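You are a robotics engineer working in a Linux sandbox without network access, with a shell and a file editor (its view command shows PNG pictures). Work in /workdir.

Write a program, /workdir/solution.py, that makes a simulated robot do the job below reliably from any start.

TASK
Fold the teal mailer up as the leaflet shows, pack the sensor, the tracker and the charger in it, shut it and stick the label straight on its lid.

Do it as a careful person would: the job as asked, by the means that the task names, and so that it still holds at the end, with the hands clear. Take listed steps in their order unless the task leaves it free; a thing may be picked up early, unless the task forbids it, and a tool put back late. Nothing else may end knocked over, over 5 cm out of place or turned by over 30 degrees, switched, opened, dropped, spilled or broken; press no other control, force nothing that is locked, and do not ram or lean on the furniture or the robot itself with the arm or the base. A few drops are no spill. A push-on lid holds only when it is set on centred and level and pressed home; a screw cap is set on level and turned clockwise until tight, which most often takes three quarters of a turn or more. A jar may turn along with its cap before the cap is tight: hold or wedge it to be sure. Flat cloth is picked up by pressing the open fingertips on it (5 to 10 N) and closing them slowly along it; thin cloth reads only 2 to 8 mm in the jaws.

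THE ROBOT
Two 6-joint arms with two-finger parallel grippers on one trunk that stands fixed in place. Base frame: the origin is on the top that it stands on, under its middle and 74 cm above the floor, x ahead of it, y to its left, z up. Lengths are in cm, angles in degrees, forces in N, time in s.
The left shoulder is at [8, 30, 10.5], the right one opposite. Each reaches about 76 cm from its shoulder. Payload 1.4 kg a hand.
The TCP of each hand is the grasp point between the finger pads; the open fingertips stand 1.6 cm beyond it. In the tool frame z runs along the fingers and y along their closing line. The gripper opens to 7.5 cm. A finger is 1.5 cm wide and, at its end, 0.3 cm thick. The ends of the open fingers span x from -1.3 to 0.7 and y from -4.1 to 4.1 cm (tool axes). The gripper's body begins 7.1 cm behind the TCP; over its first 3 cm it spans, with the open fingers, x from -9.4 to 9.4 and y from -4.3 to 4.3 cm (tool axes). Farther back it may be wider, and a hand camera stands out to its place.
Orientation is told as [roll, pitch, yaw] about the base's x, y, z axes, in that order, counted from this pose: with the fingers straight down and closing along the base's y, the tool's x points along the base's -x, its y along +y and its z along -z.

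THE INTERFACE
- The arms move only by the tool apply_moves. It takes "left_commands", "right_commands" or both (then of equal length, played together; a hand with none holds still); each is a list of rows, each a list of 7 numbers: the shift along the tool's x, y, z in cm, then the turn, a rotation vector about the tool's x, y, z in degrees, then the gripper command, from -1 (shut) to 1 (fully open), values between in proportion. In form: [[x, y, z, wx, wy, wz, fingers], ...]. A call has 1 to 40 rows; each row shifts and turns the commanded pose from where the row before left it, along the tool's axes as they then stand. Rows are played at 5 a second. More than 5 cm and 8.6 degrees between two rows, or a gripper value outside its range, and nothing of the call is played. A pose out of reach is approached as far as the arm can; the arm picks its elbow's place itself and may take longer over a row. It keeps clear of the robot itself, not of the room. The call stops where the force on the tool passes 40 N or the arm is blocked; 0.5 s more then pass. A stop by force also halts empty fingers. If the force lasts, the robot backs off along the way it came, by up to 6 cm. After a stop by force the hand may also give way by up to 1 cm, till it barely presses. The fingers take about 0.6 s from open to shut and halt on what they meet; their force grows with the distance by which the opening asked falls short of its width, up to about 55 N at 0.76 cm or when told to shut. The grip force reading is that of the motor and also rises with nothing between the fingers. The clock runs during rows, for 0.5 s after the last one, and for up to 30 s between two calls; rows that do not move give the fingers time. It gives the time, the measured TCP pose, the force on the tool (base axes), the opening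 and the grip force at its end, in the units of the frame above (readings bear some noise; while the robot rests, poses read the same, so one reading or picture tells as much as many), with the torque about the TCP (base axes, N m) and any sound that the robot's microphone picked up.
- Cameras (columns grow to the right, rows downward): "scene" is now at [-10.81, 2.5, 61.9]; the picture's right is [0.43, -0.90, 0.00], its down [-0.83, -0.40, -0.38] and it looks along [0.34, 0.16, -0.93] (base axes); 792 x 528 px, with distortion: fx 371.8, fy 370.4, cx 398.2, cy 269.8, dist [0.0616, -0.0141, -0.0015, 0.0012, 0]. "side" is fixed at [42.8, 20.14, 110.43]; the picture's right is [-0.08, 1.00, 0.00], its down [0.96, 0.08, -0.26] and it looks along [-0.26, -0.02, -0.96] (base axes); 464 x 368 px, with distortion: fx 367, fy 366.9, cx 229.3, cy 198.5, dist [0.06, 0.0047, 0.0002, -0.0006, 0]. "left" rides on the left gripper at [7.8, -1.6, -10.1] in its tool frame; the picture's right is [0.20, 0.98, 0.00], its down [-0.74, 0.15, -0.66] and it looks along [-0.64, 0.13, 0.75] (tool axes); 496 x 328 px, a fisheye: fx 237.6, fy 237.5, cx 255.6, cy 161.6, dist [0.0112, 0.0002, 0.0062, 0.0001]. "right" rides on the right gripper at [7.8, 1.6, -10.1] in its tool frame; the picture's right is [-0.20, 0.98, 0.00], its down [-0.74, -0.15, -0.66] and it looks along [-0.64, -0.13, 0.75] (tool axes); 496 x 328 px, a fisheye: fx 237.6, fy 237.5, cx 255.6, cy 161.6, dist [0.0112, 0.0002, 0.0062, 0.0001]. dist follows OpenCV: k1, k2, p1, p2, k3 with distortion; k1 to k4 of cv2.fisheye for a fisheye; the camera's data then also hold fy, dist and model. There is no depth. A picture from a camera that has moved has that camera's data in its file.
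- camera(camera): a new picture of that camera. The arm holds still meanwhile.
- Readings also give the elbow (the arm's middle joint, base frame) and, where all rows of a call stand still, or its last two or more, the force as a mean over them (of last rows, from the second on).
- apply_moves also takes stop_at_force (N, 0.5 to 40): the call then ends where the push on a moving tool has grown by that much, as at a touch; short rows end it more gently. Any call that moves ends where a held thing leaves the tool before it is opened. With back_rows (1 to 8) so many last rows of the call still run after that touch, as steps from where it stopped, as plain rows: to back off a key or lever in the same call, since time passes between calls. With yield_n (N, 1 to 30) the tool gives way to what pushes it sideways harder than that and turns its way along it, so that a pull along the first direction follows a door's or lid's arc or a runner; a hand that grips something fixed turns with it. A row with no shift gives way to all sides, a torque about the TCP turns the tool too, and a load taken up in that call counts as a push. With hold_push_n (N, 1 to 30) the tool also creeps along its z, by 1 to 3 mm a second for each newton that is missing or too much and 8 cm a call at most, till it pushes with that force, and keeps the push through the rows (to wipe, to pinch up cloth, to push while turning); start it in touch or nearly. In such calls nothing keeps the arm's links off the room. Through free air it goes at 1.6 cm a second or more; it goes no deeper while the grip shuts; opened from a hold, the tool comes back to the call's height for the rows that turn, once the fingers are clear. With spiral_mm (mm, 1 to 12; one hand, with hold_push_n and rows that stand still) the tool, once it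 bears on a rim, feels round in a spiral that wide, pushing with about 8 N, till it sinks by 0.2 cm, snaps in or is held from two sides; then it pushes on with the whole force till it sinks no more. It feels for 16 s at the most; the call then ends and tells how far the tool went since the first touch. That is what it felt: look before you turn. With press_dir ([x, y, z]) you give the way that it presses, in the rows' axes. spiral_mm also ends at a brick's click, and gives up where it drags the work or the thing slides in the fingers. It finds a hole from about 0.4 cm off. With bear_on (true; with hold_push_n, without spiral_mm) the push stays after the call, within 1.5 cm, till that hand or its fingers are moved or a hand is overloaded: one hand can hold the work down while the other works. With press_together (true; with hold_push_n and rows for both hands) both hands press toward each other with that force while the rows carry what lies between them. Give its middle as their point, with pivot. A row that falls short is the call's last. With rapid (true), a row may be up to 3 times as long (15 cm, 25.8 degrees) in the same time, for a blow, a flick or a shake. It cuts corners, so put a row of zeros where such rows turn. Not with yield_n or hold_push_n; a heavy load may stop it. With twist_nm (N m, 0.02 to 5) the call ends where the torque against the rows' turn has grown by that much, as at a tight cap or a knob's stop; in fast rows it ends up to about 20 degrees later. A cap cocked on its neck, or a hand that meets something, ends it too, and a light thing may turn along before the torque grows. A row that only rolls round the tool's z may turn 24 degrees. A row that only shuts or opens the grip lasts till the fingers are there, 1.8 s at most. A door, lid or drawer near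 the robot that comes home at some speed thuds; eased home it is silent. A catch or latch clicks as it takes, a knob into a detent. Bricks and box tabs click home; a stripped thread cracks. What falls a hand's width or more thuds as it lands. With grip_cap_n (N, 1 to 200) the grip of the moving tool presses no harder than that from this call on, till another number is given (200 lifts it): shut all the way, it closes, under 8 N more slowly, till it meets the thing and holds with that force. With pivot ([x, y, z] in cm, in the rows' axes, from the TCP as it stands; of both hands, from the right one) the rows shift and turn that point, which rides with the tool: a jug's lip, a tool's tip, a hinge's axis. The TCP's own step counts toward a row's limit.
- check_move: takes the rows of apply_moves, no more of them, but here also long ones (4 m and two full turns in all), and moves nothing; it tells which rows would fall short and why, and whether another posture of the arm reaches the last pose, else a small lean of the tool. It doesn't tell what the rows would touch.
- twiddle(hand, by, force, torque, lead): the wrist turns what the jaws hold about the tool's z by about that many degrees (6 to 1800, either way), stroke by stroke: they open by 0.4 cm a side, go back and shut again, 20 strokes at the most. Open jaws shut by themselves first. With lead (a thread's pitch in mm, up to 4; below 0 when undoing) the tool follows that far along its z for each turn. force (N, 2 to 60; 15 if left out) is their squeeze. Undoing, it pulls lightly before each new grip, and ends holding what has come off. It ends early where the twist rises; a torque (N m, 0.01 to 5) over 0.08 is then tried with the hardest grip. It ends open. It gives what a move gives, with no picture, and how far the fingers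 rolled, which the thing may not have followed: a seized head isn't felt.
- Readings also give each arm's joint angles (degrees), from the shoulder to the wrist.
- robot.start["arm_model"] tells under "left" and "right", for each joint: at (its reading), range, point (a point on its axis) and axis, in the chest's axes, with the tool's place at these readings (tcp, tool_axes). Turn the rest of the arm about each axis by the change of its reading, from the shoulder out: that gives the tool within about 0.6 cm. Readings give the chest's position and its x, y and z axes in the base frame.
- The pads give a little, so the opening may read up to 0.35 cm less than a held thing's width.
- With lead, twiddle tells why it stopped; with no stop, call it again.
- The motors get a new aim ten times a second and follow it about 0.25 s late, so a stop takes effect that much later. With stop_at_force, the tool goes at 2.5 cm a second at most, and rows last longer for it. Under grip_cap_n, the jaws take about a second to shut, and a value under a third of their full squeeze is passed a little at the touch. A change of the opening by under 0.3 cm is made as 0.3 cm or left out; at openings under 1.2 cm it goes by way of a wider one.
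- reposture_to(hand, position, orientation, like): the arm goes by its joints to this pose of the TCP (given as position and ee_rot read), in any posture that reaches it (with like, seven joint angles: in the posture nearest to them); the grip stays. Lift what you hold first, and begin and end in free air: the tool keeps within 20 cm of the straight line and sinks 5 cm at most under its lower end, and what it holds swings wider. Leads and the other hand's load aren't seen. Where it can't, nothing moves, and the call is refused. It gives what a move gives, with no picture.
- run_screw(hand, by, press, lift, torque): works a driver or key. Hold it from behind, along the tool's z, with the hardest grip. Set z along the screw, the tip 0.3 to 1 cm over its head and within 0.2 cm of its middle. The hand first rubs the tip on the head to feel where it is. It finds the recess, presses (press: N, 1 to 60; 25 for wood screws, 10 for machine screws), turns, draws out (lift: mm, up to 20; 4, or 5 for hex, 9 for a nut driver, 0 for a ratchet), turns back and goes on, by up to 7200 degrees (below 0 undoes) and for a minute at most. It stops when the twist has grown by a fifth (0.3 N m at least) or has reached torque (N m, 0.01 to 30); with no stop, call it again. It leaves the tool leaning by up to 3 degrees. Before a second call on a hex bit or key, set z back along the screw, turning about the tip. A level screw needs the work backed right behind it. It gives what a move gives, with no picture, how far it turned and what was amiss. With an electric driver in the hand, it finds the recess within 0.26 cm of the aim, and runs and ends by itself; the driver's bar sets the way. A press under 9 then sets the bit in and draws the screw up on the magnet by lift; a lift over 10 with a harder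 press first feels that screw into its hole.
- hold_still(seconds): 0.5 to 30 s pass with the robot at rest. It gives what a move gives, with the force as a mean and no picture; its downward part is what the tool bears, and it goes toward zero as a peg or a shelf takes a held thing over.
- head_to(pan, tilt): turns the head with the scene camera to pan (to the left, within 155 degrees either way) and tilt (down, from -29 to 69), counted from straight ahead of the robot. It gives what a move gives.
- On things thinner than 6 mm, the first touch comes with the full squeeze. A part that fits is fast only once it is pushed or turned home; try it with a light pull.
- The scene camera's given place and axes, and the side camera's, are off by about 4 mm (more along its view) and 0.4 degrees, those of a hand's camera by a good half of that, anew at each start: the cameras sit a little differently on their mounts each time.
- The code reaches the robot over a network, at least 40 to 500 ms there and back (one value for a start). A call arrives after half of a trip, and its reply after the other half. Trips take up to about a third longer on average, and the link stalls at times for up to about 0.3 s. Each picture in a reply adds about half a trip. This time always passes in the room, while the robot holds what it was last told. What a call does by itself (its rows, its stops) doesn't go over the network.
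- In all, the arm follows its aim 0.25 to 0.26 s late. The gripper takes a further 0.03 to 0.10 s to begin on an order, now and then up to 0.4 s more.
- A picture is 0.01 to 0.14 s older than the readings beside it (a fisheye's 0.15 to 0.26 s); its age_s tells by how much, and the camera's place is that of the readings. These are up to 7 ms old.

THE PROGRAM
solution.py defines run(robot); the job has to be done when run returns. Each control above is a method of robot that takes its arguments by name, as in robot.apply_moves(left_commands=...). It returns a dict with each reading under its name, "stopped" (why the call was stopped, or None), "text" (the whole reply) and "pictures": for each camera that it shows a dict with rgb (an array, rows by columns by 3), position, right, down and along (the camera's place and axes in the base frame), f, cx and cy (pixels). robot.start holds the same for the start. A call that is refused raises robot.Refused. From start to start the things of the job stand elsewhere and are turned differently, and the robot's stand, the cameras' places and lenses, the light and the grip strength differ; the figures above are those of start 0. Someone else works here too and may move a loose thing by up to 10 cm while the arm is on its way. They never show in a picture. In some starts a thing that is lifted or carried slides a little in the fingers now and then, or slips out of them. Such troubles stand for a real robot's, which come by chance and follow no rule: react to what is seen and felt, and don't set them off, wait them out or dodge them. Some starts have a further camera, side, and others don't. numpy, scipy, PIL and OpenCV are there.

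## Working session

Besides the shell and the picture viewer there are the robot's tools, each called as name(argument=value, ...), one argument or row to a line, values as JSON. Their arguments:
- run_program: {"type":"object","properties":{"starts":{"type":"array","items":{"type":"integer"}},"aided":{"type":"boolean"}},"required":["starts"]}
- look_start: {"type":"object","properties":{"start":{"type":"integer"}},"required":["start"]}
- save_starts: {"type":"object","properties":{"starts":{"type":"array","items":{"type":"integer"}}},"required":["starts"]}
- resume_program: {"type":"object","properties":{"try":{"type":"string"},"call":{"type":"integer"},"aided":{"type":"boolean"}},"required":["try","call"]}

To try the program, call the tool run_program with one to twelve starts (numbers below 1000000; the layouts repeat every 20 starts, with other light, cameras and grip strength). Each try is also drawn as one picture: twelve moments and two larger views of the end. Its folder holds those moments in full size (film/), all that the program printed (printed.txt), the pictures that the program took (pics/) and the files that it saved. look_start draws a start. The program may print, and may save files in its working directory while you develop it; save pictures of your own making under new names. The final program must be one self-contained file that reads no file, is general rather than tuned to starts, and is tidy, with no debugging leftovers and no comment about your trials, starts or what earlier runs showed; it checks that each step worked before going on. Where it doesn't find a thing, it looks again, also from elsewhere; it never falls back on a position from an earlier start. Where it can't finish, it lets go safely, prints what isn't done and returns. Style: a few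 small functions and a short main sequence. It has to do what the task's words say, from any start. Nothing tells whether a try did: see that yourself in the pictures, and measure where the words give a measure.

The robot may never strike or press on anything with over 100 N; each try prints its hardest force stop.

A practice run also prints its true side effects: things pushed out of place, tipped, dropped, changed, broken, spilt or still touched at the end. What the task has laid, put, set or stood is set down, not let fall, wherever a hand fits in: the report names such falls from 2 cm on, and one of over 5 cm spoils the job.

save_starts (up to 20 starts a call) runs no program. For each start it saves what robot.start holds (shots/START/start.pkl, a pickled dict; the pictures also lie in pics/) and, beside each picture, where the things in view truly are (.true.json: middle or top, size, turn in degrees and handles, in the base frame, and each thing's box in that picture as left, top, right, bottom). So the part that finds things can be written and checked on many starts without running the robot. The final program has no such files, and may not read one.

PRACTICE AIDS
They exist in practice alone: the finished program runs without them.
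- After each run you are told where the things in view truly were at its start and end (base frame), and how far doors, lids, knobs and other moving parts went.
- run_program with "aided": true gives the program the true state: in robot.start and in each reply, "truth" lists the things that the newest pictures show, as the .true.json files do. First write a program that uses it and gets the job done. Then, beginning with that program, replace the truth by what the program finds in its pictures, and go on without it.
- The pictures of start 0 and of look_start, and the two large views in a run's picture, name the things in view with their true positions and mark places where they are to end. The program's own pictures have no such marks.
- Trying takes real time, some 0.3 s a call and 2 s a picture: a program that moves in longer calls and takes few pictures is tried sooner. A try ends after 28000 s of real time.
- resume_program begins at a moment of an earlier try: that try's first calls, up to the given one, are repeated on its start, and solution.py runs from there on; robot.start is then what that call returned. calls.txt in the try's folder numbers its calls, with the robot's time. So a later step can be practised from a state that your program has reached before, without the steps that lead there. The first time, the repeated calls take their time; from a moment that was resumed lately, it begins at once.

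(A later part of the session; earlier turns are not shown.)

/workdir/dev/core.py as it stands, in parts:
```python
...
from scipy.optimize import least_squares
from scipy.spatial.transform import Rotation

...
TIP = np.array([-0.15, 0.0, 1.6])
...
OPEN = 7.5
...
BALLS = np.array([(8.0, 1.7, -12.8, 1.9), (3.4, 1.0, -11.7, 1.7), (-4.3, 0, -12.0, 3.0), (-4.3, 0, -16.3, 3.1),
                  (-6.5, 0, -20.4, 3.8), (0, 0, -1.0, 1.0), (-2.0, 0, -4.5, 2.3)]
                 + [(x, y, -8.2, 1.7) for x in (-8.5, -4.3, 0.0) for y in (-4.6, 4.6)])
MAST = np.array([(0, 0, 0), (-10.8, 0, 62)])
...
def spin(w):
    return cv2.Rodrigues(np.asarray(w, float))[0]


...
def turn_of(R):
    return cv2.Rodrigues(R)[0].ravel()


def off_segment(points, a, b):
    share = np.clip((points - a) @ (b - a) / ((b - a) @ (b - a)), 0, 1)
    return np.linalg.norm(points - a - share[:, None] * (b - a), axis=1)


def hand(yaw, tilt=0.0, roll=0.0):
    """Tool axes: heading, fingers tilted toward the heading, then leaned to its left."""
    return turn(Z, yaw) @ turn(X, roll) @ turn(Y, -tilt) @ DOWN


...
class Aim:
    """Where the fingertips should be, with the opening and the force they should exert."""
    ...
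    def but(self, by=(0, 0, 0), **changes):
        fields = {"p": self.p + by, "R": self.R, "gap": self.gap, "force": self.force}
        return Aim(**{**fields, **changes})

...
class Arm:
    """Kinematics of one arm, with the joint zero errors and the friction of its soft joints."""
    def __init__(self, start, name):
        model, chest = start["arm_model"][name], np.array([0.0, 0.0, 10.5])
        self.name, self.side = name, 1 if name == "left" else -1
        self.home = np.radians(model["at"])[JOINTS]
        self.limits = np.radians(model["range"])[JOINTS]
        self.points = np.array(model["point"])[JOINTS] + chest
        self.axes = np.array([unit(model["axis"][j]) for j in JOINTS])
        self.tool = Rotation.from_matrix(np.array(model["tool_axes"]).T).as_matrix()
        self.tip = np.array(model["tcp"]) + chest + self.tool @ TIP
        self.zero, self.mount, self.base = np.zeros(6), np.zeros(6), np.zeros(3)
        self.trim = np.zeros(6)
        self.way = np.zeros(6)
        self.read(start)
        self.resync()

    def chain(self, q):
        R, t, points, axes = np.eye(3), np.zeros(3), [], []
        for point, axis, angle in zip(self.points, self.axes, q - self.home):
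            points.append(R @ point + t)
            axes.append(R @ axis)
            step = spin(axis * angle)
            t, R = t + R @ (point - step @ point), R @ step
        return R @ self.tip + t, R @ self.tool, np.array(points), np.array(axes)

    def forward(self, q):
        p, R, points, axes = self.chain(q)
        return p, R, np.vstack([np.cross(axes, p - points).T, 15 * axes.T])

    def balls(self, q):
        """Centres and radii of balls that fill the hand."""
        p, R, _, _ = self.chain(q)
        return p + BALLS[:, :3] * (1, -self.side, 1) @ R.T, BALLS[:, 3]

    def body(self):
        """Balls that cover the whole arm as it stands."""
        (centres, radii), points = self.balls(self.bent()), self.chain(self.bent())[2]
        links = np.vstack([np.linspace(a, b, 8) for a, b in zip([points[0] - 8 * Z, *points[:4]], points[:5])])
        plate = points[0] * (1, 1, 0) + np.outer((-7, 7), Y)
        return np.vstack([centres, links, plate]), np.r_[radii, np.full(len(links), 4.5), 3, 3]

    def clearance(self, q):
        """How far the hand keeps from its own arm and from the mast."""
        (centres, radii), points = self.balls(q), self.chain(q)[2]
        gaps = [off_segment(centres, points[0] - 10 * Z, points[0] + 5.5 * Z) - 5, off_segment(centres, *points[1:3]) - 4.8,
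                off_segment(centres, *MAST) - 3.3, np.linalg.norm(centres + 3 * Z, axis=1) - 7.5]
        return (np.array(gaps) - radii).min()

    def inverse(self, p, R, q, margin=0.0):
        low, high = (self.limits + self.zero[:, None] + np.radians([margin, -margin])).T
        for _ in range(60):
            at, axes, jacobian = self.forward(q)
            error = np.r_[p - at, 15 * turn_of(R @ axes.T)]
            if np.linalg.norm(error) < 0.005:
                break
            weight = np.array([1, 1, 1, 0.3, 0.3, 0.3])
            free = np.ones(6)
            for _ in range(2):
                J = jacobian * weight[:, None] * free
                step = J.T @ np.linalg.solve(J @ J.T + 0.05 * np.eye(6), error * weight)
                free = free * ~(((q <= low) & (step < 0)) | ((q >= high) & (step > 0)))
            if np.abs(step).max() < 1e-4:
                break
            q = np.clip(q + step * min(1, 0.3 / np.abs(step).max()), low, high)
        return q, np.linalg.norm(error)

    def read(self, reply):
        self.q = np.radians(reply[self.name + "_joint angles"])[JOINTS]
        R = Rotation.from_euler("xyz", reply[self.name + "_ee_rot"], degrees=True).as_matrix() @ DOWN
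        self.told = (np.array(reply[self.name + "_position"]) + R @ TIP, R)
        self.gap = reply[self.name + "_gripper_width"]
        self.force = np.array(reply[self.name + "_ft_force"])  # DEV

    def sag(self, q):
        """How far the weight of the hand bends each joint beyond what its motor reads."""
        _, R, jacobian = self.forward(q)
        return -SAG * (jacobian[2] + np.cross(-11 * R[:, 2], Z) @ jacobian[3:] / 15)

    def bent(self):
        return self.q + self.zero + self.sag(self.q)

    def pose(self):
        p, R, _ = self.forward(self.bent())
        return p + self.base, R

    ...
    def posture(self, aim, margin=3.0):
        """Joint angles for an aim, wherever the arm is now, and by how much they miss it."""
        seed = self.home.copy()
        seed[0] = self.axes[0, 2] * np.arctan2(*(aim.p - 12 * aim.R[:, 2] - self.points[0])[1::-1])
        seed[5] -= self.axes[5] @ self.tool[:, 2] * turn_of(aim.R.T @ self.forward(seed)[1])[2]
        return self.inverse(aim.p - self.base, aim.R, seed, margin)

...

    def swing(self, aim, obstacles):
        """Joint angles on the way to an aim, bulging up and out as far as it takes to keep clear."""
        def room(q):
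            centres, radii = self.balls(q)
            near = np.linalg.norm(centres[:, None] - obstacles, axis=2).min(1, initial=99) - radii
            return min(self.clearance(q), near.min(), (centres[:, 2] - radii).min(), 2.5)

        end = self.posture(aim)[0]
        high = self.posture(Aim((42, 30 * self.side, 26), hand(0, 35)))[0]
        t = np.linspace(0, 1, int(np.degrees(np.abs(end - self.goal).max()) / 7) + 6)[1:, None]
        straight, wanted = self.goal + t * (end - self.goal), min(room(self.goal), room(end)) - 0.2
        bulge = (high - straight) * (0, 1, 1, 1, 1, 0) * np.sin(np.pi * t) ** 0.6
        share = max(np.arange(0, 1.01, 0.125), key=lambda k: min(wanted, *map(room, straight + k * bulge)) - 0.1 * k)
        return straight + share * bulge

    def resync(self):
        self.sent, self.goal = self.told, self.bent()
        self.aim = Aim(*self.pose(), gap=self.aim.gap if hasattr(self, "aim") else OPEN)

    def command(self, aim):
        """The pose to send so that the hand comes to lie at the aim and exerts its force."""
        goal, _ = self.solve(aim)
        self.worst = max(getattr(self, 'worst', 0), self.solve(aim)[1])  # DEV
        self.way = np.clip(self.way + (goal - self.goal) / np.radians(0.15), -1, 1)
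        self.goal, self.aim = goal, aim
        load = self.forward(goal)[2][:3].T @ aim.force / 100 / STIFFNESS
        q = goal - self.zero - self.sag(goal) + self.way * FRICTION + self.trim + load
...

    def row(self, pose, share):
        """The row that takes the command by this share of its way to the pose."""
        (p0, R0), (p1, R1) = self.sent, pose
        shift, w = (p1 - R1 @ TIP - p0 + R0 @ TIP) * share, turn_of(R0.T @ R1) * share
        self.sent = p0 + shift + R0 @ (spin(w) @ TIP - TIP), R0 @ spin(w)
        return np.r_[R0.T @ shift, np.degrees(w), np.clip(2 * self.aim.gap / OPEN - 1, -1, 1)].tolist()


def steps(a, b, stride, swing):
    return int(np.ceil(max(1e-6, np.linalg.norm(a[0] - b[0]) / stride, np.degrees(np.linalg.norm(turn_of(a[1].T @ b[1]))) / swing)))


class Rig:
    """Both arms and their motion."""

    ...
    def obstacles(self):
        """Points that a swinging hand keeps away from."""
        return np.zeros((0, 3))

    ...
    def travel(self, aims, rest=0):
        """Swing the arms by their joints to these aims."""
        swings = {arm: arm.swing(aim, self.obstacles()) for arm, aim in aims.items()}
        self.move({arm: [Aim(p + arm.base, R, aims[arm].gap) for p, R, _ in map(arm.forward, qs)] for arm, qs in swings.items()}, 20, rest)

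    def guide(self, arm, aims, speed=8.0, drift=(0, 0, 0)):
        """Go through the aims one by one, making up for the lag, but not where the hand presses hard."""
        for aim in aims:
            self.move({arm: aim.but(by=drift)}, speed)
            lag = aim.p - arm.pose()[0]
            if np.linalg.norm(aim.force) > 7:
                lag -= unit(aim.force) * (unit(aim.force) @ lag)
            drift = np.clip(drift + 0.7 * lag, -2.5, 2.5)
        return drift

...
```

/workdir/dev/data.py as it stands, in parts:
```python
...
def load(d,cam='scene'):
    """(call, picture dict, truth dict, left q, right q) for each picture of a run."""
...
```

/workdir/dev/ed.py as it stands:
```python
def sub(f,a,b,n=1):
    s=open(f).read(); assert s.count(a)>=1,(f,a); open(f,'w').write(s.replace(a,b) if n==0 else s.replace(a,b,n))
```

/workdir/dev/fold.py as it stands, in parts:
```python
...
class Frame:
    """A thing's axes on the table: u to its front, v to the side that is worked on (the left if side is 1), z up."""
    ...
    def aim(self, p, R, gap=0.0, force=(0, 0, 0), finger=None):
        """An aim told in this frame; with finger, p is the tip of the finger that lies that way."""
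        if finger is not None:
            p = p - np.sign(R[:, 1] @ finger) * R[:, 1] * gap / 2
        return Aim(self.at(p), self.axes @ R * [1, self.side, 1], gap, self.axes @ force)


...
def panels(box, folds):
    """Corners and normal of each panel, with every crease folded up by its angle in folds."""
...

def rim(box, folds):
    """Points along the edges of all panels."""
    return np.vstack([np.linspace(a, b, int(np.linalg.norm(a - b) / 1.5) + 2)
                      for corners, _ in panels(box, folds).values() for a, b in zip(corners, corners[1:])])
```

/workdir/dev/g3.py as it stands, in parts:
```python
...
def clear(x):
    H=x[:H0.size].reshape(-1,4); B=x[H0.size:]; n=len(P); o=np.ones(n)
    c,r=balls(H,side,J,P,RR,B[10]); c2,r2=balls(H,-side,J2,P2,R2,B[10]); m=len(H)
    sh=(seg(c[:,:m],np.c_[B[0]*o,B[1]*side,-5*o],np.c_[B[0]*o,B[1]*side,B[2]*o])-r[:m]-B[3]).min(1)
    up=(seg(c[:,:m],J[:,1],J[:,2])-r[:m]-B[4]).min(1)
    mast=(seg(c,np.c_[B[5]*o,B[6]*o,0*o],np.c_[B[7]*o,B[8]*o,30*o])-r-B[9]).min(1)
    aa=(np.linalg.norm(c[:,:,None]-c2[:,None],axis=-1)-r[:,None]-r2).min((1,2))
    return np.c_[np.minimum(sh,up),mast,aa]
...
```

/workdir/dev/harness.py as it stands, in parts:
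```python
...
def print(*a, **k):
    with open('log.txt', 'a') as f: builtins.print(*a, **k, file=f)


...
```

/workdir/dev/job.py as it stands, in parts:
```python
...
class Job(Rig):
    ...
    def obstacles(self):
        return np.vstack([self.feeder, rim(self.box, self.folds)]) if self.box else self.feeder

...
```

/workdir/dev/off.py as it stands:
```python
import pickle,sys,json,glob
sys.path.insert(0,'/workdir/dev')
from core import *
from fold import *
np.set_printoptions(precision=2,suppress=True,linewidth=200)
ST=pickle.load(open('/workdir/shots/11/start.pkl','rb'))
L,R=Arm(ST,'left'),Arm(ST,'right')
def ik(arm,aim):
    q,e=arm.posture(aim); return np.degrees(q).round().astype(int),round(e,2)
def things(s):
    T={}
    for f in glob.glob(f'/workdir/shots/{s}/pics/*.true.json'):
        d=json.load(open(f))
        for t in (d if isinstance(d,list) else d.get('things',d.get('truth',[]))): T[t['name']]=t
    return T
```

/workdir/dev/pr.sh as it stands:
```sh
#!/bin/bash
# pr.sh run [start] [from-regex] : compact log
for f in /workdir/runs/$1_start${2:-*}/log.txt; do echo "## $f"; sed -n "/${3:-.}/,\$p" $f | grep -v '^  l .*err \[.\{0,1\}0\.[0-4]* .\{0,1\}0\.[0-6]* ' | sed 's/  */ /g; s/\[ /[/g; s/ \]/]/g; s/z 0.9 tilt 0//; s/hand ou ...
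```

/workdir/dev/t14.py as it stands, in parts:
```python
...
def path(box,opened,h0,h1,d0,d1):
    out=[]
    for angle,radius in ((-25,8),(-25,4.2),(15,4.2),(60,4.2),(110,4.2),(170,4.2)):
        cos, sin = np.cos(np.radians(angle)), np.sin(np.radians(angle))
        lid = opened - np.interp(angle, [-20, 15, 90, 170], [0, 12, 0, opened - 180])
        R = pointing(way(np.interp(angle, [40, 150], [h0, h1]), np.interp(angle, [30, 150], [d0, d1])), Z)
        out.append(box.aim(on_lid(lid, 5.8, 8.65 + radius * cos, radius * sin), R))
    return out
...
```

```bash
cd /workdir; dev/pr.sh 042 14 '== 1.3' | grep -v 'AGAIN' | tail -32; dev/pr.sh 042 1 | grep -v AGAIN | head -40; dev/pr.sh 042 11 | head -24;  grep -n -A22 'def drag' dev/old/steps.py; grep -n -A22 'def fold_ear' dev/old/steps.py
```

```text
## /workdir/runs/042_start14/log.txt
== 1.3 the charger lies in the way call 104 t 187.8 cpu 27
 l 106 191.7 [0.7] [23.5 12.9 11.1] err [-0. -0.1 0.1]
 107 196.0 r aim [28.8 16.5 0.3] err [1.2 0.1 0.5] [1. -1. -2.] F [-4. -5. 3.] w 3.04
 l 110 202.5 [1.6] [24. 13.6 11.] err [-0. -0.2 -0.]
 l 112 206.9 [0.8] [24. 13.6 11.2] err [0. -0.2 0.2]
 113 211.1 r aim [28.6 16.3 0.3] err [1.2 -0.3 0.4] [0. -1. -2.] F [-3. -5. 3.] w 3.04
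 l 116 217.4 [1.7] [24.3 14.3 11.1] err [0. -0.1 0.1]
 119 226.2 r aim [28.5 16.1 0.3] err [1.4 -0.3 0.4] [0. -2. -2.] F [-3. -5. 3.] w 3.04
 l 124 237.7 [1.0] [25.2 15. 11.2] err [-0. -0.2 0.2]
 125 241.4 r aim [28.2 15.9 0.3] err [1.4 -0.4 0.4] [0. -2. -2.] F [-4. -6. 4.] w 3.04
 l 130 253.1 [0.9] [25.7 15.6 11.2] err [0. -0.1 0.2]
 131 256.7 r aim [28. 15.7 0.3] err [0.3 -0.4 0.4] [-0. 0. -1.] F [-6. -5. 4.] w 3.07
 140 276.6 l aim [1.5 3. 3.6] is [0.4 3.1 3.7] rot 3 F [13. 1. 10.] w 0.0
 ? IK left 2.3 [2. 19. 87. 87. 52. -69.]
 ? IK left 1.0 [-9. 0. 99. 72. 88. -9.]
 L 145 292.0 [1.2] [27.6 16.2 10.8] err [-0. -0.1 -0.2] front 72/69 fe+ -18/-18 fe- -22/-21
 l 147 297.4 [0.8] [27.6 16.2 10.8] err [-0. -0.1 -0.2]
 151 305.8 l aim [1.5 3. 3.6] is [-3.4 5. 3.7] rot 14 F [2. -0. 2.] w 0.0
 ? IK left 2.4 [2. 19. 87. 87. 52. -69.]
 ? IK left 1.1 [-9. 0. 99. 72. 88. -9.]
 L 156 321.1 [1.4] [27.7 16.2 10.4] err [-0. -0.2 0.4] front 72/69 fe+ -16/-16 fe- -21/-21
 l 158 326.5 [0.8] [27.7 16.2 10.3] err [-0. -0.2 0.3]
 162 334.9 l aim [1.5 3. 3.6] is [-3.6 4.9 3.5] rot 14 F [1. 0. 0.] w 0.0
 ? IK left 2.5 [2. 19. 86. 87. 52. -69.]
 ? IK left 1.1 [-9. 0. 99. 72. 88. -9.]
 L 167 350.1 [1.2] [27.7 16.3 10.2] err [0. -0.2 0.2] front 72/69 fe+ -16/-15 fe- -22/-21
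STUCK Stuck('the front wall does not stand') 167
## /workdir/runs/042_start1/log.txt
 l 16 20.0 [0.9] [21.6 13.5 24.1] err [-0. -0.4 0.1]
[21.66 13.55 24.07 -0.07 -0.31 0.11 0.27 -0.04 0.13] [-0.12 0.08 -0. -3.83 1.9 -4.7] [0.11 -0.14 -0.06 -0.1 2.49 -1.51] 0.820952380952381
== 1.0 survey call 18 t 25.8 cpu 5
 F 19 sensor scene [26.6 -15.8 102.8] err [-0.1 -0.4 0.8]  
 F 21 sensor right [26.6 -15.8 102.1] err [-0.1 -0.4 0.1]  
 26 42.5 sensor r aim [26.6 -15.8 0.5] err [-0.1 0.6 0.7] [2. 0. -1.] F [1. -2. 8.] w 0.0
Starting this step again: the sensor is not in the fingers.
 l 30 52.6 [0.9] [21.6 13.5 24.1] err [-0. -0.4 0.1]
 F 31 sensor scene [23.5 -12.2 98.2] err [-0. -0.4 0.2]  
 F 33 sensor right [23.5 -12.2 98.3] err [-0. -0.4 0.3]  
 36 66.6 sensor r aim [23.5 -12.2 0.5] err [0. -0. 0.] [0. 0. -1.] F [-2. 2. 4.] w 4.4
 44 84.7 down r aim [21.3 -32. 0.5] err [-0.6 0.1 0.1] [0. 1. -1.] F [-1. -1. 8.] w 4.4
 F 48 sensor scene [21.3 -32.9 97.1] err [0. -0.4 0.1]  
== 1.1 the sensor lies in the way call 49 t 94.5 cpu 13
 F 50 tracker scene [13.3 -17.6 91.1] err [0.1 -0.5 -0.9]  
 F 52 tracker right [13.1 -17.3 93.9] err [-0.1 -0.2 1.9]  
 57 108.5 tracker r aim [13.1 -17.3 0.5] err [0.1 0.3 0.1] [1. -0. -0.] F [0. 1. 4.] w 3.98
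 64 119.8 down r aim [29.8 -35. 0.5] err [-0.1 0.1 -0.] [0. -0. -0.] F [0. -0. 4.] w 3.98
 l 67 123.7 [0.9] [21.6 13.5 24.1] err [-0. -0.4 0.1]
 F 68 tracker scene [30.5 -35.5 -1.5] err [0.5 -0.5 -0.5]  
== 1.2 the tracker lies in the way call 69 t 127.1 cpu 18
 F 70 charger scene [6.3 -15.7 102.5] err [0.1 -0.4 0.5]  
 F 72 charger right [6.1 -15.5 103.5] err [-0.1 -0.2 1.5]  
 ! 73 136.1 right (row 2: meet the robot's body; short by 0.9 cm and 0.0 degrees)
   (+7 more)
 81 143.3 charger r aim [6.1 -15.5 0.5] err [0.9 -0.9 1.4] [-4. -2. 2.] F [-2. 3. 27.] w 0.0
Starting this step again: the charger is not in the fingers.
 l 85 152.1 [1.0] [21.6 13.5 24.1] err [-0. -0.4 0.1]
 F 86 charger scene [6.3 -15.8 102.5] err [0.1 -0.5 0.5]  
 F 88 charger right [6. -15.4 103.9] err [-0.2 -0.1 1.9]  
 ! 89 161.6 right (row 2: meet the robot's body; short by 1.5 cm and 1.0 degrees)
   (+7 more)
 97 169.2 charger r aim [6. -15.4 0.5] err [0.9 -1.5 1.3] [-5. -3. 1.] F [-2. 2. 29.] w 0.0
Starting this step again: the charger is not in the fingers.
 l 101 178.0 [0.9] [21.6 13.5 24.1] err [-0. -0.4 0.1]
 F 102 charger scene [6.3 -15.7 102.6] err [0.1 -0.5 0.6]  
 F 104 charger right [6.4 -15.3 102.4] err [0.2 -0.1 0.4]  
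 108 192.4 charger r aim [6.4 -15.3 0.5] err [0.1 -0.4 0.2] [-1. -0. -0.] F [-0. 2. 5.] w 4.45
 113 201.7 down r aim [29.8 -28. 0.5] err [0.3 0.1 -0.] [0. -0. -0.] F [0. -0. 5.] w 4.45
## /workdir/runs/042_start11/log.txt
[26.06 8.92 1.53 -0.2 0.03 -0.02 -0.13 -0.18 0.24] [-0.38 -0.01 -0.14 -5.01 0.12 -2.55] [-0.02 -0.21 -0.01 0.89 1.95 4.06] 0.8602409638554217
== 1.0 survey call 18 t 25.6 cpu 5
 F 19 sensor scene [24.8 -21.2 88.2] err [0.1 -0.1 0.2]  
 F 21 sensor right [24.8 -21.3 89.3] err [0.1 -0.2 1.3]  
 25 38.5 sensor r aim [24.8 -21.3 0.5] err [-0.1 -0. -0.] [-0. 0. -1.] F [-0. 1. 4.] w 4.39
 32 51.8 down r aim [21.4 -32. 0.5] err [-0.7 0. 0.] [-0. 1. -1.] F [2. 3. 8.] w 4.39
 F 36 sensor scene [21.3 -32.3 96.5] err [0.1 -0.2 0.5]  
== 1.1 the sensor lies in the way call 37 t 61.9 cpu 11
 F 38 tracker scene [13.5 -20. 117.6] err [0.1 -0.2 -0.4]  
 F 40 tracker right [13.6 -19.8 118.9] err [0.2 0. 0.9]  
 ! 43 72.6 right (row 1: meet the robot's body; short by 0.9 cm and 2.0 degrees)
   (+5 more)
 49 78.0 tracker r aim [13.6 -19.8 0.5] err [0. -0.7 1.1] [-1. -1. 2.] F [-0. 4. 19.] w 0.0
Starting this step again: the tracker is not in the fingers.
 AGAIN 2 the tracker lies in the way
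 F 54 tracker scene [13.4 -20.7 119.3] err [0.1 -0.3 0.3]  
 F 56 tracker right [13.4 -20.3 119.3] err [0.1 0.1 0.3]  
 ! 57 98.1 right (row 1: meet the robot's body; short by 0.4 cm and 0.0 degrees)
   (+8 more)
 66 106.4 tracker r aim [13.4 -20.3 0.5] err [-0.1 -2.2 1.2] [-5. 0. 2.] F [-2. 3. 15.] w 0.0
Starting this step again: the tracker is not in the fingers.
 AGAIN 3 the tracker lies in the way
 F 71 tracker scene [14. -21.4 119.6] err [0.1 -0.2 1.6]  
49:def drag(job):
50-    arm = job.right
51-    for _ in range(3):
52-        box = job.look()
53-        shift = np.array([job.edge - 7 + 0.06 * abs(box.yaw) - box.x, 14 + 0.15 * max(box.yaw, 0) - box.y, 0])
54-        if abs(shift[0]) < 1 and abs(shift[1]) < 4:
55-            return
56-        shift *= min(1.65, 16 / np.linalg.norm(shift))
57-        press = Aim(box.at((0, 0, 0.3)) - 0.2 * shift, hand(70, 45), 3)
58-        job.travel({arm: press.but(by=6 * Z)}, then={arm: [press.but(by=1.5 * Z)]})
59-        push = -5 * Z + 2.5 * unit(shift)
60-        job.move({arm: [press, press.but(force=-5 * Z), press.but(force=push), press.but(by=shift, force=push)]}, speed=6, rest=1)
61-        show(job, arm)
62-        job.lift(arm)
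63-        job.aside(arm)
64-
65-
66-def raise_front(job):
67-    side = 1 if job.look().yaw > 1 else -1
68-    box, (pusher, holder) = job.box.on(side), (job.left, job.right)[::side]
69-
70-    def arc(angle, radius, push=0, inward=0, R=hand(-90, 45, -25), off=0.55):
71-        out, up = way(0, -angle), way(0, -angle - 90)
183:def fold_ear(job, box, worker, end):
184-    """Turn an ear far past square and hold it there, so that it springs back to square."""
185-    start, lead, gap = (-25, 0, 5.5) if end > 0 else (0, 22, OPEN)
186-    around = ear_grip(box, end, start, gap, lead)
187-    job.travel({worker: around.but(by=5 * Z)}, then={worker: [around]}, rest=1)
188-    job.move({worker: [ear_grip(box, end, start + lead, 2.5), ear_grip(box, end, start + lead)]}, speed=5, rest=3); local(job, box, worker); truth(job)
189-    job.move({worker: [ear_grip(box, end, a) for a in np.linspace(start + lead, 157, 10)]}, speed=8); local(job, box, worker); truth(job)
190-    job.take(job.robot.hold_still(seconds=11))
191-    job.move({worker: [ear_grip(box, end, a) for a in (140, 125, 110, 95)]}, speed=8, rest=1); local(job, box, worker); truth(job)
192-    job.lift(worker, by=5, gap=3.5); truth(job)
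193-
194-
195-def ears(side):
196-    def step(job):
197-        place_box(job, 2, 0, 0)
198-        box, (worker, holder) = job.box.on(side), (job.left, job.right)[::side]
199-        hold = flap_hold(box)
200-        job.travel({holder: hold.but(by=6 * Z)})
201-        job.move({holder: [hold, hold.but(force=-14 * Z)]}, speed=8)
202-        fold_ear(job, box, worker, -1)
203-        fold_ear(job, box, worker, 1)
204-        job.lift(holder)
205-        job.aside(worker, holder)
```

```bash
cd /workdir; ls runs/042_start7 | head -50 | tr '\n' ' '; ls runs/042_start7/pics | tail -20 | tr '\n' ' '; sed -n '340,355p' runs/042_start7/calls.txt | cut -c1-150; ls runs/034_start5; grep -n 'check_move' dev/*.py dev/old/*.py | head; grep -n -B1 -A3 'def drag' runs/034_start5/*.py | head -5
```

```text
calls.txt ck_1_0.mark ck_1_0.pkl ck_1_1.mark ck_1_1.pkl ck_1_2.mark ck_1_2.pkl ck_1_3.mark ck_1_3.pkl ck_2_1.mark ck_2_1.pkl ck_2_2.mark ck_2_2.pkl ck_3_1.mark ck_3_1.pkl ck_3_2.mark ck_3_2.pkl ck_4_1.mark ck_4_1.pkl ck_4_2.mark ck_4_2.pkl ck_5_1.mark ck_5_1.pkl ck_5_2.mark ck_5_2.pkl film film.png fit_0016.jpg fit_0036.jpg fit_0053.jpg fit_0073.jpg fit_0077.jpg fit_0081.jpg fit_0083.jpg fit_0087.jpg fit_0089.jpg fit_0098.jpg fit_0101.jpg fit_0106.jpg fit_0108.jpg fit_0127.jpg fit_0130.jpg fit_0135.jpg fit_0137.jpg fit_0157.jpg fit_0160.jpg fit_0165.jpg fit_0167.jpg fit_0187.jpg fit_0190.jpg 365_side.json 365_side.png 371_scene.json 371_scene.png 374_scene.json 374_scene.png 376_scene.json 376_scene.png 378_scene.json 378_scene.png 383_scene.json 383_scene.png 385_scene.json 385_scene.png 387_scene.json 387_scene.png 389_scene.json 389_scene.png 392_scene.json 392_scene.png 340 838.4 s hold_still
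341 843.8 s apply_moves
342 844.1 s camera
343 850.6 s apply_moves
344 850.9 s camera
345 855.0 s apply_moves
346 855.3 s camera
347 858.9 s apply_moves
348 860.8 s apply_moves
349 862.8 s apply_moves
350 866.1 s apply_moves
351 866.4 s camera
352 872.1 s apply_moves
353 872.5 s camera
354 879.0 s apply_moves
355 879.3 s camera
calls.txt
ck_1.mark
ck_1.pkl
ck_10.mark
ck_10.pkl
ck_11.mark
ck_11.pkl
ck_12.mark
ck_12.pkl
ck_2.mark
ck_2.pkl
ck_3.mark
ck_3.pkl
ck_4.mark
ck_4.pkl
ck_5.mark
ck_5.pkl
ck_6.mark
ck_6.pkl
ck_7.mark
ck_7.pkl
ck_8.mark
ck_8.pkl
ck_9.mark
ck_9.pkl
film
film.png
log.pkl
log.txt
pics
printed.txt
solution.py
dev/g1.py:38:            try: r = robot.check_move(**{arm.name + '_commands': rows_to(pre + poses, arm.sent)})
dev/harness.py:23:            elif name != 'check_move':
dev/old/harness.py:23:            elif name != 'check_move':
509-
510:def drag(job):
511-    arm = job.right
512-    for _ in range(3):
513-        box = job.look()
```

```bash
cd /workdir; sed -n '514,524p' runs/034_start5/solution.py; sed -n 28,50p dev/g1.py | cut -c1-200; for s in runs/034_start*; do echo $s; grep -B8 '== 3 drag' $s/log.txt | grep -v '== \|down\|charger' | cut -c1-110; done; python3 - <<'EOF'
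import cv2,numpy as np
a=[cv2.imread(f'/workdir/runs/042_start7/pics/{n}_scene.png')[20:420,100:700] for n in (371,374,383,385)]
cv2.imwrite('/tmp/a.png',np.vstack([np.hstack(a[:2]),np.hstack(a[2:])]))
EOF
```

```text
        shift = np.array([job.edge - 7 + 0.06 * abs(box.yaw) - box.x, 14 + 0.15 * max(box.yaw, 0) - box.y, 0])
        if abs(shift[0]) < 1 and abs(shift[1]) < 4:
            return
        shift *= min(1.65, 16 / np.linalg.norm(shift))
        press = Aim(box.at((0, 0, 0.3)) - 0.2 * shift, hand(70, 20), 3)
        job.travel({arm: press.but(by=6 * Z)}, then={arm: [press.but(by=1.5 * Z)]})
        push = -5 * Z + 2.5 * unit(shift)
        job.move({arm: [press, press.but(force=-5 * Z), press.but(force=push), press.but(by=shift, force=push)]}, speed=6, rest=1)
        show(job, arm)
        job.lift(arm)
        job.aside(arm)
            poses.append((S - 0.7 * k * d, R)); qs.append(q)
        if len(poses) > 12: return pre, poses, qs

def run(robot):
    rig = Rig(robot); rng = np.random.default_rng(int(robot.start['left_position'][0] * 100)); out = []
    def probe(arm, target, n):
        for _ in range(n):
            got = line(arm, rng, target)
            if not got: continue
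            pre, poses, qs = got
            try: r = robot.check_move(**{arm.name + '_commands': rows_to(pre + poses, arm.sent)})
            except robot.Refused as e: r = {'text': 'REF ' + str(e)}
            out.append(dict(arm=arm.name, target=target, poses=poses, qs=qs, text=r['text'], other=(rig.left.q, rig.left.told)))
    probe(rig.right, (8, -30), 70); probe(rig.right, (0, 0), 70); probe(rig.left, (8, 30), 20)
    for k in range(8):
        while True:
            a = Aim((rng.uniform(24, 36), rng.uniform(-2, 10), rng.uniform(14, 16) - 8), hand(rng.uniform(-150, 20), rng.uniform(0, 50), rng.uniform(-25, 25)), OPEN)
            if rig.left.reaches([a]): break
        rig.travel({rig.left: a.but(by=5 * Z)}, rest=2)
        rig.left.resync()
        probe(rig.right, tuple(rig.left.told[0]), 18)
    pickle.dump((out, robot.start['arm_model']), open('guard.pkl', 'wb'))
    print(out[0]['text'])
runs/034_start1
runs/034_start11
runs/034_start12
  T 63  box [21.9, 18.1, 0.2] 29 tilt 0
65 120.0  r aim [30.4 18.4  0.3] err [0.5 0.6 0.3] [ 2. -0. -1.] F [ -6. -10.   2.] w 3.05
     ? IK right 1.0 [64. 59. 21. 79. 88. -5.]
  T 69  box [29.0, 18.7, 0.2] 25 tilt 0
runs/034_start19
runs/034_start5
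  T 59  box [20.9, 21.1, 0.2] -1 tilt 0
     ! 60 110.0 right hand out of reach, a: row 24 (row 24: the arm can't take that pose from this posture; sh
62 116.3  r aim [29.3 11.7  0.3] err [0.2 2.1 0.1] [ 4. -1.  1.] F [ 0.  8. 10.] w 2.99
  T 66  box [29.0, 14.6, 0.2] -3 tilt 0
68 130.2  r aim [26.9 13.8  0.3] err [1.3 1.6 0.2] [ 3. -2. -0.] F [ 7.  5. 10.] w 2.96
  T 72  box [28.6, 14.4, 0.2] -4 tilt 0
74 144.1  r aim [27.1 13.9  0.3] err [0.9 1.2 0.2] [ 2. -1. -0.] F [6. 6. 9.] w 2.96
```

View /tmp/a.png

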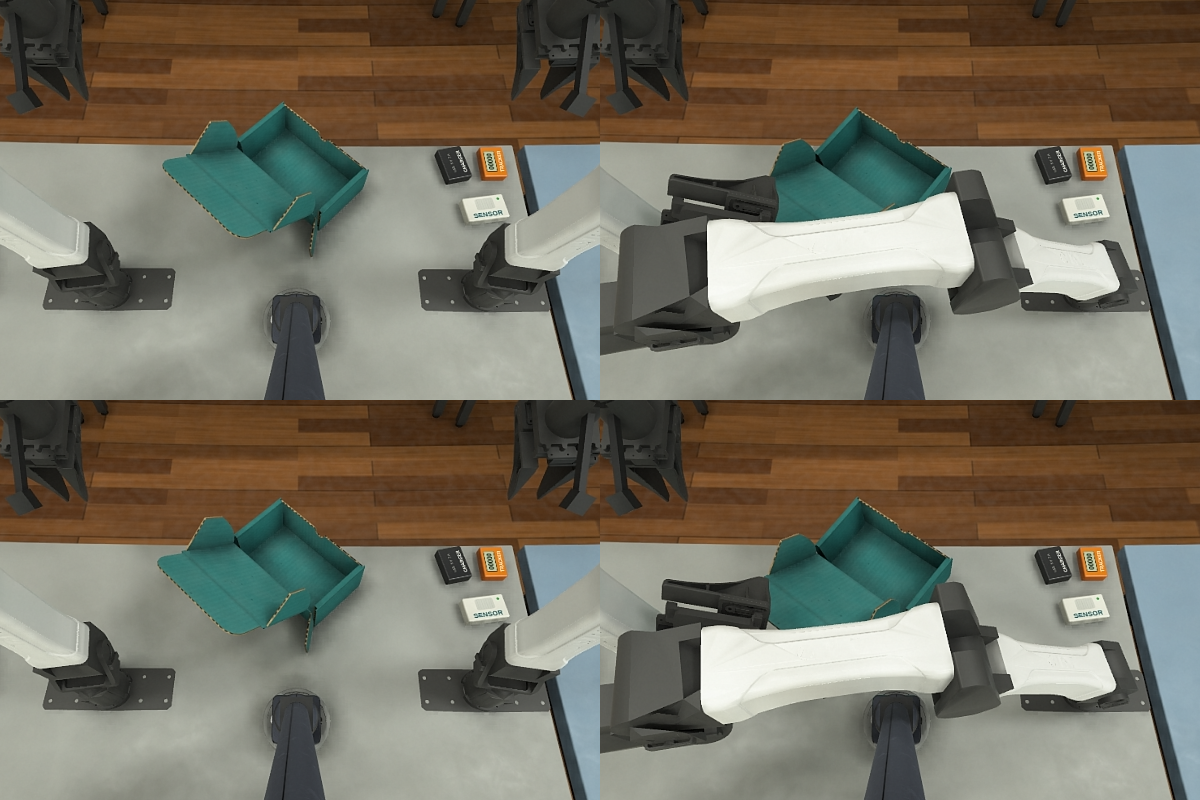

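```bash
cd /workdir; python3 - <<'EOF'
import pickle,glob
f=glob.glob('runs/*/guard.pkl')[0]; out,_=pickle.load(open(f,'rb'))
seen=set()
import re
for o in out:
    k=re.sub(r'[-\d.]+','#',o['text'])[:60]
    if k not in seen and len(seen)<4: seen.add(k); print(o['text'][:500]); print('--')
print(sum('short' not in o['text'] for o in out), [o['text'] for o in out if 'short by' not in o['text']][:2])
EOF
sed -n 1,14p dev/g1.py | cut -c1-180; python3 -c "
import sys; sys.path.insert(0,'dev')
from off import *
print(np.degrees(R.limits).T, R.points, np.degrees(R.home)); print([ (k,v['centre'],v.get('size')) for k,v in things(3).items() if 'mailer' not in k])"
```

```text
right hand would fall short: row 39, 40 (row 39: the arm would meet the robot's body; short by 0.5 cm and 0.0 degrees; no clear posture reaches the last pose from here)
--
right hand would fall short: row 28, 29, 30, 31, 32, 33, 34, 35, 36, 37, 38, 39, 40 (row 28: the arm would meet the robot's body; short by 0.6 cm and 0.0 degrees; no clear posture reaches the last pose from here)
--
every row is in reach
--
right hand would fall short: row 32, 33, 34, 35, 36, 37, 38, 39 (row 32: the arm would meet the robot's body; short by 0.6 cm and 0.0 degrees; no clear posture reaches the last pose from here)
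--
33 ['every row is in reach', 'every row is in reach']

import pickle
def rows_to(poses, start):
    out, (p0, R0) = [], start
    for p1, R1 in poses:
        out.append([*map(float, R0.T @ (p1 - R1 @ TIP - p0 + R0 @ TIP)), *map(float, np.degrees(turn_of(R0.T @ R1))), -1.0])
        p0, R0 = p1, R1
    return out

def line(arm, rng, target):
    for _ in range(400):
        s = np.sign(arm.points[0, 1])
        a = np.radians(rng.uniform(-20, 100) * -s) if target[1] else np.radians(rng.uniform(-10, 100) * s)
        d = np.array([np.cos(a), np.sin(a), 0])
[[-148.  -88.    2.  -88.    2. -118.]
 [ 173.  118.  175.   88.  178.  118.]] [[  6.   -30.     6.41]
 [  8.   -29.98  10.5 ]
 [ 19.52 -29.85  34.26]
 [ 44.67 -29.58  36.07]
 [ 48.48 -29.54  28.6 ]
 [ 44.46 -29.53  25.15]] [ 0.61 25.86 73.77 81.49 89.11 -0.58]
[('sensor', [24.0, -12.9, 0.9], [7.0, 4.5, 1.8]), ('tracker', [11.5, -12.6, 0.9], [6.2, 4.0, 1.7]), ('charger', [2.4, -13.5, 0.9], [6.6, 4.4, 1.8]), ('label', [4.3, 49.1, 7.5], [6.0, 8.5, 0.0])]
```

```bash
cd /workdir/dev; python3 - <<'EOF'
from ed import sub
s=open('core.py').read()
a=s.index("    def chain(self, q):"); b=s.index("    def inverse(self")
s=s[:a]+'''    def chain(self, q):
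        """Fingertip, tool axes, joint places and joint axes for one set of joint angles or a stack of them."""
        R, t, points, axes = np.eye(3), np.zeros(3), [], []
        for point, axis, cross, angle in zip(self.points, self.axes, self.crosses, np.moveaxis(q - self.home, -1, 0)):
            turned = R @ (np.eye(3) + np.multiply.outer(np.sin(angle), cross) + np.multiply.outer(1 - np.cos(angle), cross @ cross))
            t, R = t + (R - turned) @ point, turned
            points.append(R @ point + t)
            axes.append(R @ axis)
        return R @ self.tip + t, R @ self.tool, np.stack(points, -2), np.stack(axes, -2)

    def forward(self, q):
        p, R, points, axes = self.chain(q)
        return p, R, np.vstack([np.cross(axes, p - points).T, 15 * axes.T])

    def balls(self, q, gap=0.0):
        """Centres and radii of balls that fill the hand and, after these, the arm from its wrist to its foot."""
        p, R, points, _ = self.chain(q)
        held = np.vstack([BALLS * (1, -self.side, 1, 1), FINGER + (0, gap / 2, 0, 0), FINGER - (0, gap / 2, 0, 0)])
        centres = [p[..., None, :] + held[:, :3] @ np.swapaxes(R, -1, -2), LINKS @ points]
        return np.concatenate(centres, -2), np.r_[held[:, 3], np.full(len(LINKS), 4.5)]

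    def body(self):
        """Balls that cover the whole arm as it stands, with its foot and plate."""
        centres, radii = self.balls(self.bent(), self.gap)
        return np.vstack([centres, self.points[0] * (1, 1, 0) + [-7 * Y, Z, 7 * Y]]), np.r_[radii, 3, 4.5, 3]

    def clearance(self, q):
        """How far the hand keeps from its own arm and from the mast."""
        (centres, radii), points = self.balls(q), self.chain(q)[2][..., None, :]
        centres, radii, foot = centres[..., :-len(LINKS), :], radii[:-len(LINKS)], self.points[0]
        gaps = [off_segment(centres, foot - 10 * Z, foot + 5.5 * Z) - 5, off_segment(centres, points[..., 1, :, :], points[..., 2, :, :]) - 4.8,
                off_segment(centres, *MAST) - 3.3, np.linalg.norm(centres + 3 * Z, axis=-1) - 7.5]
        return (np.min(gaps, 0) - radii).min(-1)

'''+s[b:]
a=s.index("    def swing(self, aim, obstacles):"); b=s.index("    def resync(self):")
s=s[:a]+'''    def swing(self, aim, obstacles):
        """Joint angles on the way to an aim, by three way points that are bred until the path keeps clear."""
        end, gap, tree, dice = self.posture(aim)[0], max(aim.gap, self.gap), cKDTree(obstacles), np.random.default_rng(0)

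        def paths(vias, count):
            knots = np.linspace(self.goal, end, 5) + np.pad(vias, ((0, 0), (1, 1), (0, 0)))
            blend = np.maximum(0, 1 - np.abs(np.linspace(0, 4, count + 1)[:, None] - np.arange(5)))
            return np.clip(blend @ knots, *(self.limits + self.zero[:, None] + np.radians([3, -3])).T)

        def costs(qs):
            centres, radii = (part[..., :-8, :] if part.ndim > 1 else part[:-8] for part in self.balls(qs, gap))
            near = tree.query(centres + self.base, distance_upper_bound=8)[0]
            rooms = np.min([near, centres[..., 2] + 1, centres[..., 0] + 8], 0) - radii
            moved = np.linalg.norm(np.gradient(centres, axis=1), axis=-1)
            crowded = (np.maximum(0, 3.5 - rooms) ** 3 * moved).sum(-1) + 5 * np.maximum(0, 3 - self.clearance(qs)) ** 3 * moved.mean(-1)
            return crowded.sum(1) + 8 * np.linalg.norm(np.diff(qs, axis=1), axis=-1).sum(1)

        high = self.posture(Aim((42, 30 * self.side, 30), hand(0, 40)))[0]
        bulge = (high - np.linspace(self.goal, end, 5)[1:4]) * (0, 1, 1, 1, 1, 0)
        vias = np.multiply.outer(np.linspace(0, 1.2, 7), bulge)
        for spread in np.geomspace(0.25, 0.04, 9):
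            best = vias[np.argsort(costs(paths(vias, 32)))[:4]]
            vias = np.vstack([best, np.repeat(best, 9, 0) + dice.normal(0, spread, (36, 3, 6)) * (dice.random((36, 3, 6)) < 0.4)])
        return paths(best[:1], 4 * int(np.degrees(np.abs(end - self.goal).max()) / 24 + 2))[0, 1:]

'''+s[b:]
open('core.py','w').write(s)
sub('core.py','''    share = np.clip((points - a) @ (b - a) / ((b - a) @ (b - a)), 0, 1)
    return np.linalg.norm(points - a - share[:, None] * (b - a), axis=1)''','''    share = np.clip(np.sum((points - a) * (b - a), -1) / np.sum((b - a) ** 2, -1), 0, 1)
    return np.linalg.norm(points - a - share[..., None] * (b - a), axis=-1)''')
sub('core.py','''                  (-6.5, 0, -20.4, 3.8), (0, 0, -1.0, 1.0), (-2.0, 0, -4.5, 2.3)]
                 + [(x, y, -8.2, 1.7) for x in (-8.5, -4.3, 0.0) for y in (-4.6, 4.6)])''','''                  (-6.5, 0, -20.4, 3.8)] + [(x, y, -8.2, 1.7) for x in (-8.5, -4.3, 0.0) for y in (-4.6, 0, 4.6)])
FINGER = np.array([(0, 0, -0.8, 0.9), (-0.7, 0, -2.6, 1.4), (-2.0, 0, -4.5, 2.3)])
LINKS = np.maximum(0, 1 - np.abs(np.r_[4, np.linspace(3, 1, 15), 0][:, None] - np.arange(6)))''')
sub('core.py',"from scipy.spatial.transform","from scipy.spatial import cKDTree\nfrom scipy.spatial.transform")
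sub('core.py',"        self.tool = Rotation","        self.crosses = np.cross(np.eye(3), self.axes[:, None])\n        self.tool = Rotation")
sub('core.py','''        """Points that a swinging hand keeps away from."""
        return np.zeros((0, 3))''','''        """Points that a swinging hand keeps away from."""
        return np.linspace(*MAST, 30)''')
sub('core.py','''        swings = {arm: arm.swing(aim, self.obstacles()) for arm, aim in aims.items()}
''','''        others = [centres + radii[:, None] * way for centres, radii in (arm.body() for arm in self.arms if arm not in aims) for way in (X, Y, Z, -X, -Y, -Z)]
        swings = {arm: arm.swing(aim, np.vstack([self.obstacles(), *others])) for arm, aim in aims.items()}
''')
sub('core.py','''    def guide(self''','''    def allows(self, arm, aim):
        """Whether the robot's own guard lets the hand come down to an aim and stray a little about it."""
        strays = [aim.but(by=by) for by in (7 * Z, -0.5 * Z, X, Y, -X, -Y)]
        qs = [*np.linspace(arm.goal, arm.posture(strays[0])[0], 7)[1:-1], *(arm.posture(stray)[0] for stray in strays)]
        poses = [arm.sent] + [arm.forward(q - arm.zero - arm.sag(q))[:2] for q in qs]
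        rows = [row_between(a, b, aim.gap) for a, b in zip(poses, poses[1:])]
        short = re.search(r"short: row ([\\d, ]+)", self.robot.check_move(**{f"{arm.name}_commands": rows})["text"])
        return not short or int(short[1].split(",")[-1]) <= 5

    def guide(self''')
s=open('core.py').read()
a=s.index("    def row(self, pose, share):"); b=s.index("def steps(a, b")
s=s[:a]+'''    def row(self, pose, share):
        """The row that takes the command by this share of its way to the pose."""
        (p0, R0), (p1, R1) = self.sent, pose
        R = R0 @ spin(turn_of(R0.T @ R1) * share)
        self.sent = (p0 - R0 @ TIP) * (1 - share) + (p1 - R1 @ TIP) * share + R @ TIP, R
        return row_between((p0, R0), self.sent, self.aim.gap)


def row_between(a, b, gap):
    shift = a[1].T @ (b[0] - b[1] @ TIP - a[0]) + TIP
    return np.r_[shift, np.degrees(turn_of(a[1].T @ b[1])), np.clip(2 * gap / OPEN - 1, -1, 1)].tolist()


'''+s[b:]
open('core.py','w').write(s)
sub('fold.py','''    """Points along the edges of all panels."""
    return np.vstack([np.linspace(a, b, int(np.linalg.norm(a - b) / 1.5) + 2)
                      for corners, _ in panels(box, folds).values() for a, b in zip(corners, corners[1:])])''','''    """Points along the edges of all panels and across them."""
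    edges = [(a, b, corners.mean(0)) for corners, _ in panels(box, folds).values() for a, b in zip(corners, np.roll(corners, 1, 0))]
    return np.vstack([middle + share * (np.linspace(a, b, int(share * np.linalg.norm(a - b) / 1.5) + 2) - middle)
                      for a, b, middle in edges for share in (1, 0.7, 0.4, 0.1)])''')
sub('fold.py','def rim(','def surface(')
sub('job.py',"return np.vstack([self.feeder, rim(self.box, self.folds)]) if self.box else self.feeder","return np.vstack([super().obstacles(), self.feeder, *([surface(self.box, self.folds)] if self.box else [])])")
EOF
python3 - <<'EOF'
import sys; sys.path.insert(0,'/workdir/dev')
from off import *
import importlib.util,time
spec=importlib.util.spec_from_file_location('oc','/workdir/dev/old/core.py'); oc=importlib.util.module_from_spec(spec); spec.loader.exec_module(oc)
O=oc.Arm(ST,'left'); q=L.home+np.array([.3,.2,-.3,.2,.5,-.7])
print([np.abs(a-b).max().round(6) for a,b in zip(O.chain(q),L.chain(q))], O.clearance(q), L.clearance(q), L.clearance(np.array([q,q])), L.balls(q)[0].shape)
t=time.time(); [L.forward(q) for _ in range(1000)]; t1=time.time(); [O.forward(q) for _ in range(1000)]; print(t1-t,time.time()-t1)
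print(L.balls(q)[0][-17:].round(1)[[0,1,4,8,9,15,16]], L.chain(q)[2].round(1)); print(len(surface(Frame(0,0,0),{})))
EOF
```

```text
[np.float64(0.0), np.float64(0.0), np.float64(0.0), np.float64(0.0)] 9.5117859041325 9.511785904132504 [9.51 9.51] (37, 3)
0.12345337867736816 0.10651826858520508
[[49.5 16.1 27.7]
 [46.6 17.  35.5]
 [36.4 20.3 33.9]
 [22.9 24.6 31.7]
 [20.7 25.3 28.7]
 [ 7.9 29.4 10.5]
 [ 6.  30.   6.4]] [[ 6.  30.   6.4]
 [ 7.9 29.4 10.5]
 [22.9 24.6 31.7]
 [46.6 17.  35.5]
 [49.5 16.1 27.7]
 [45.9 19.  25. ]]
1387
```

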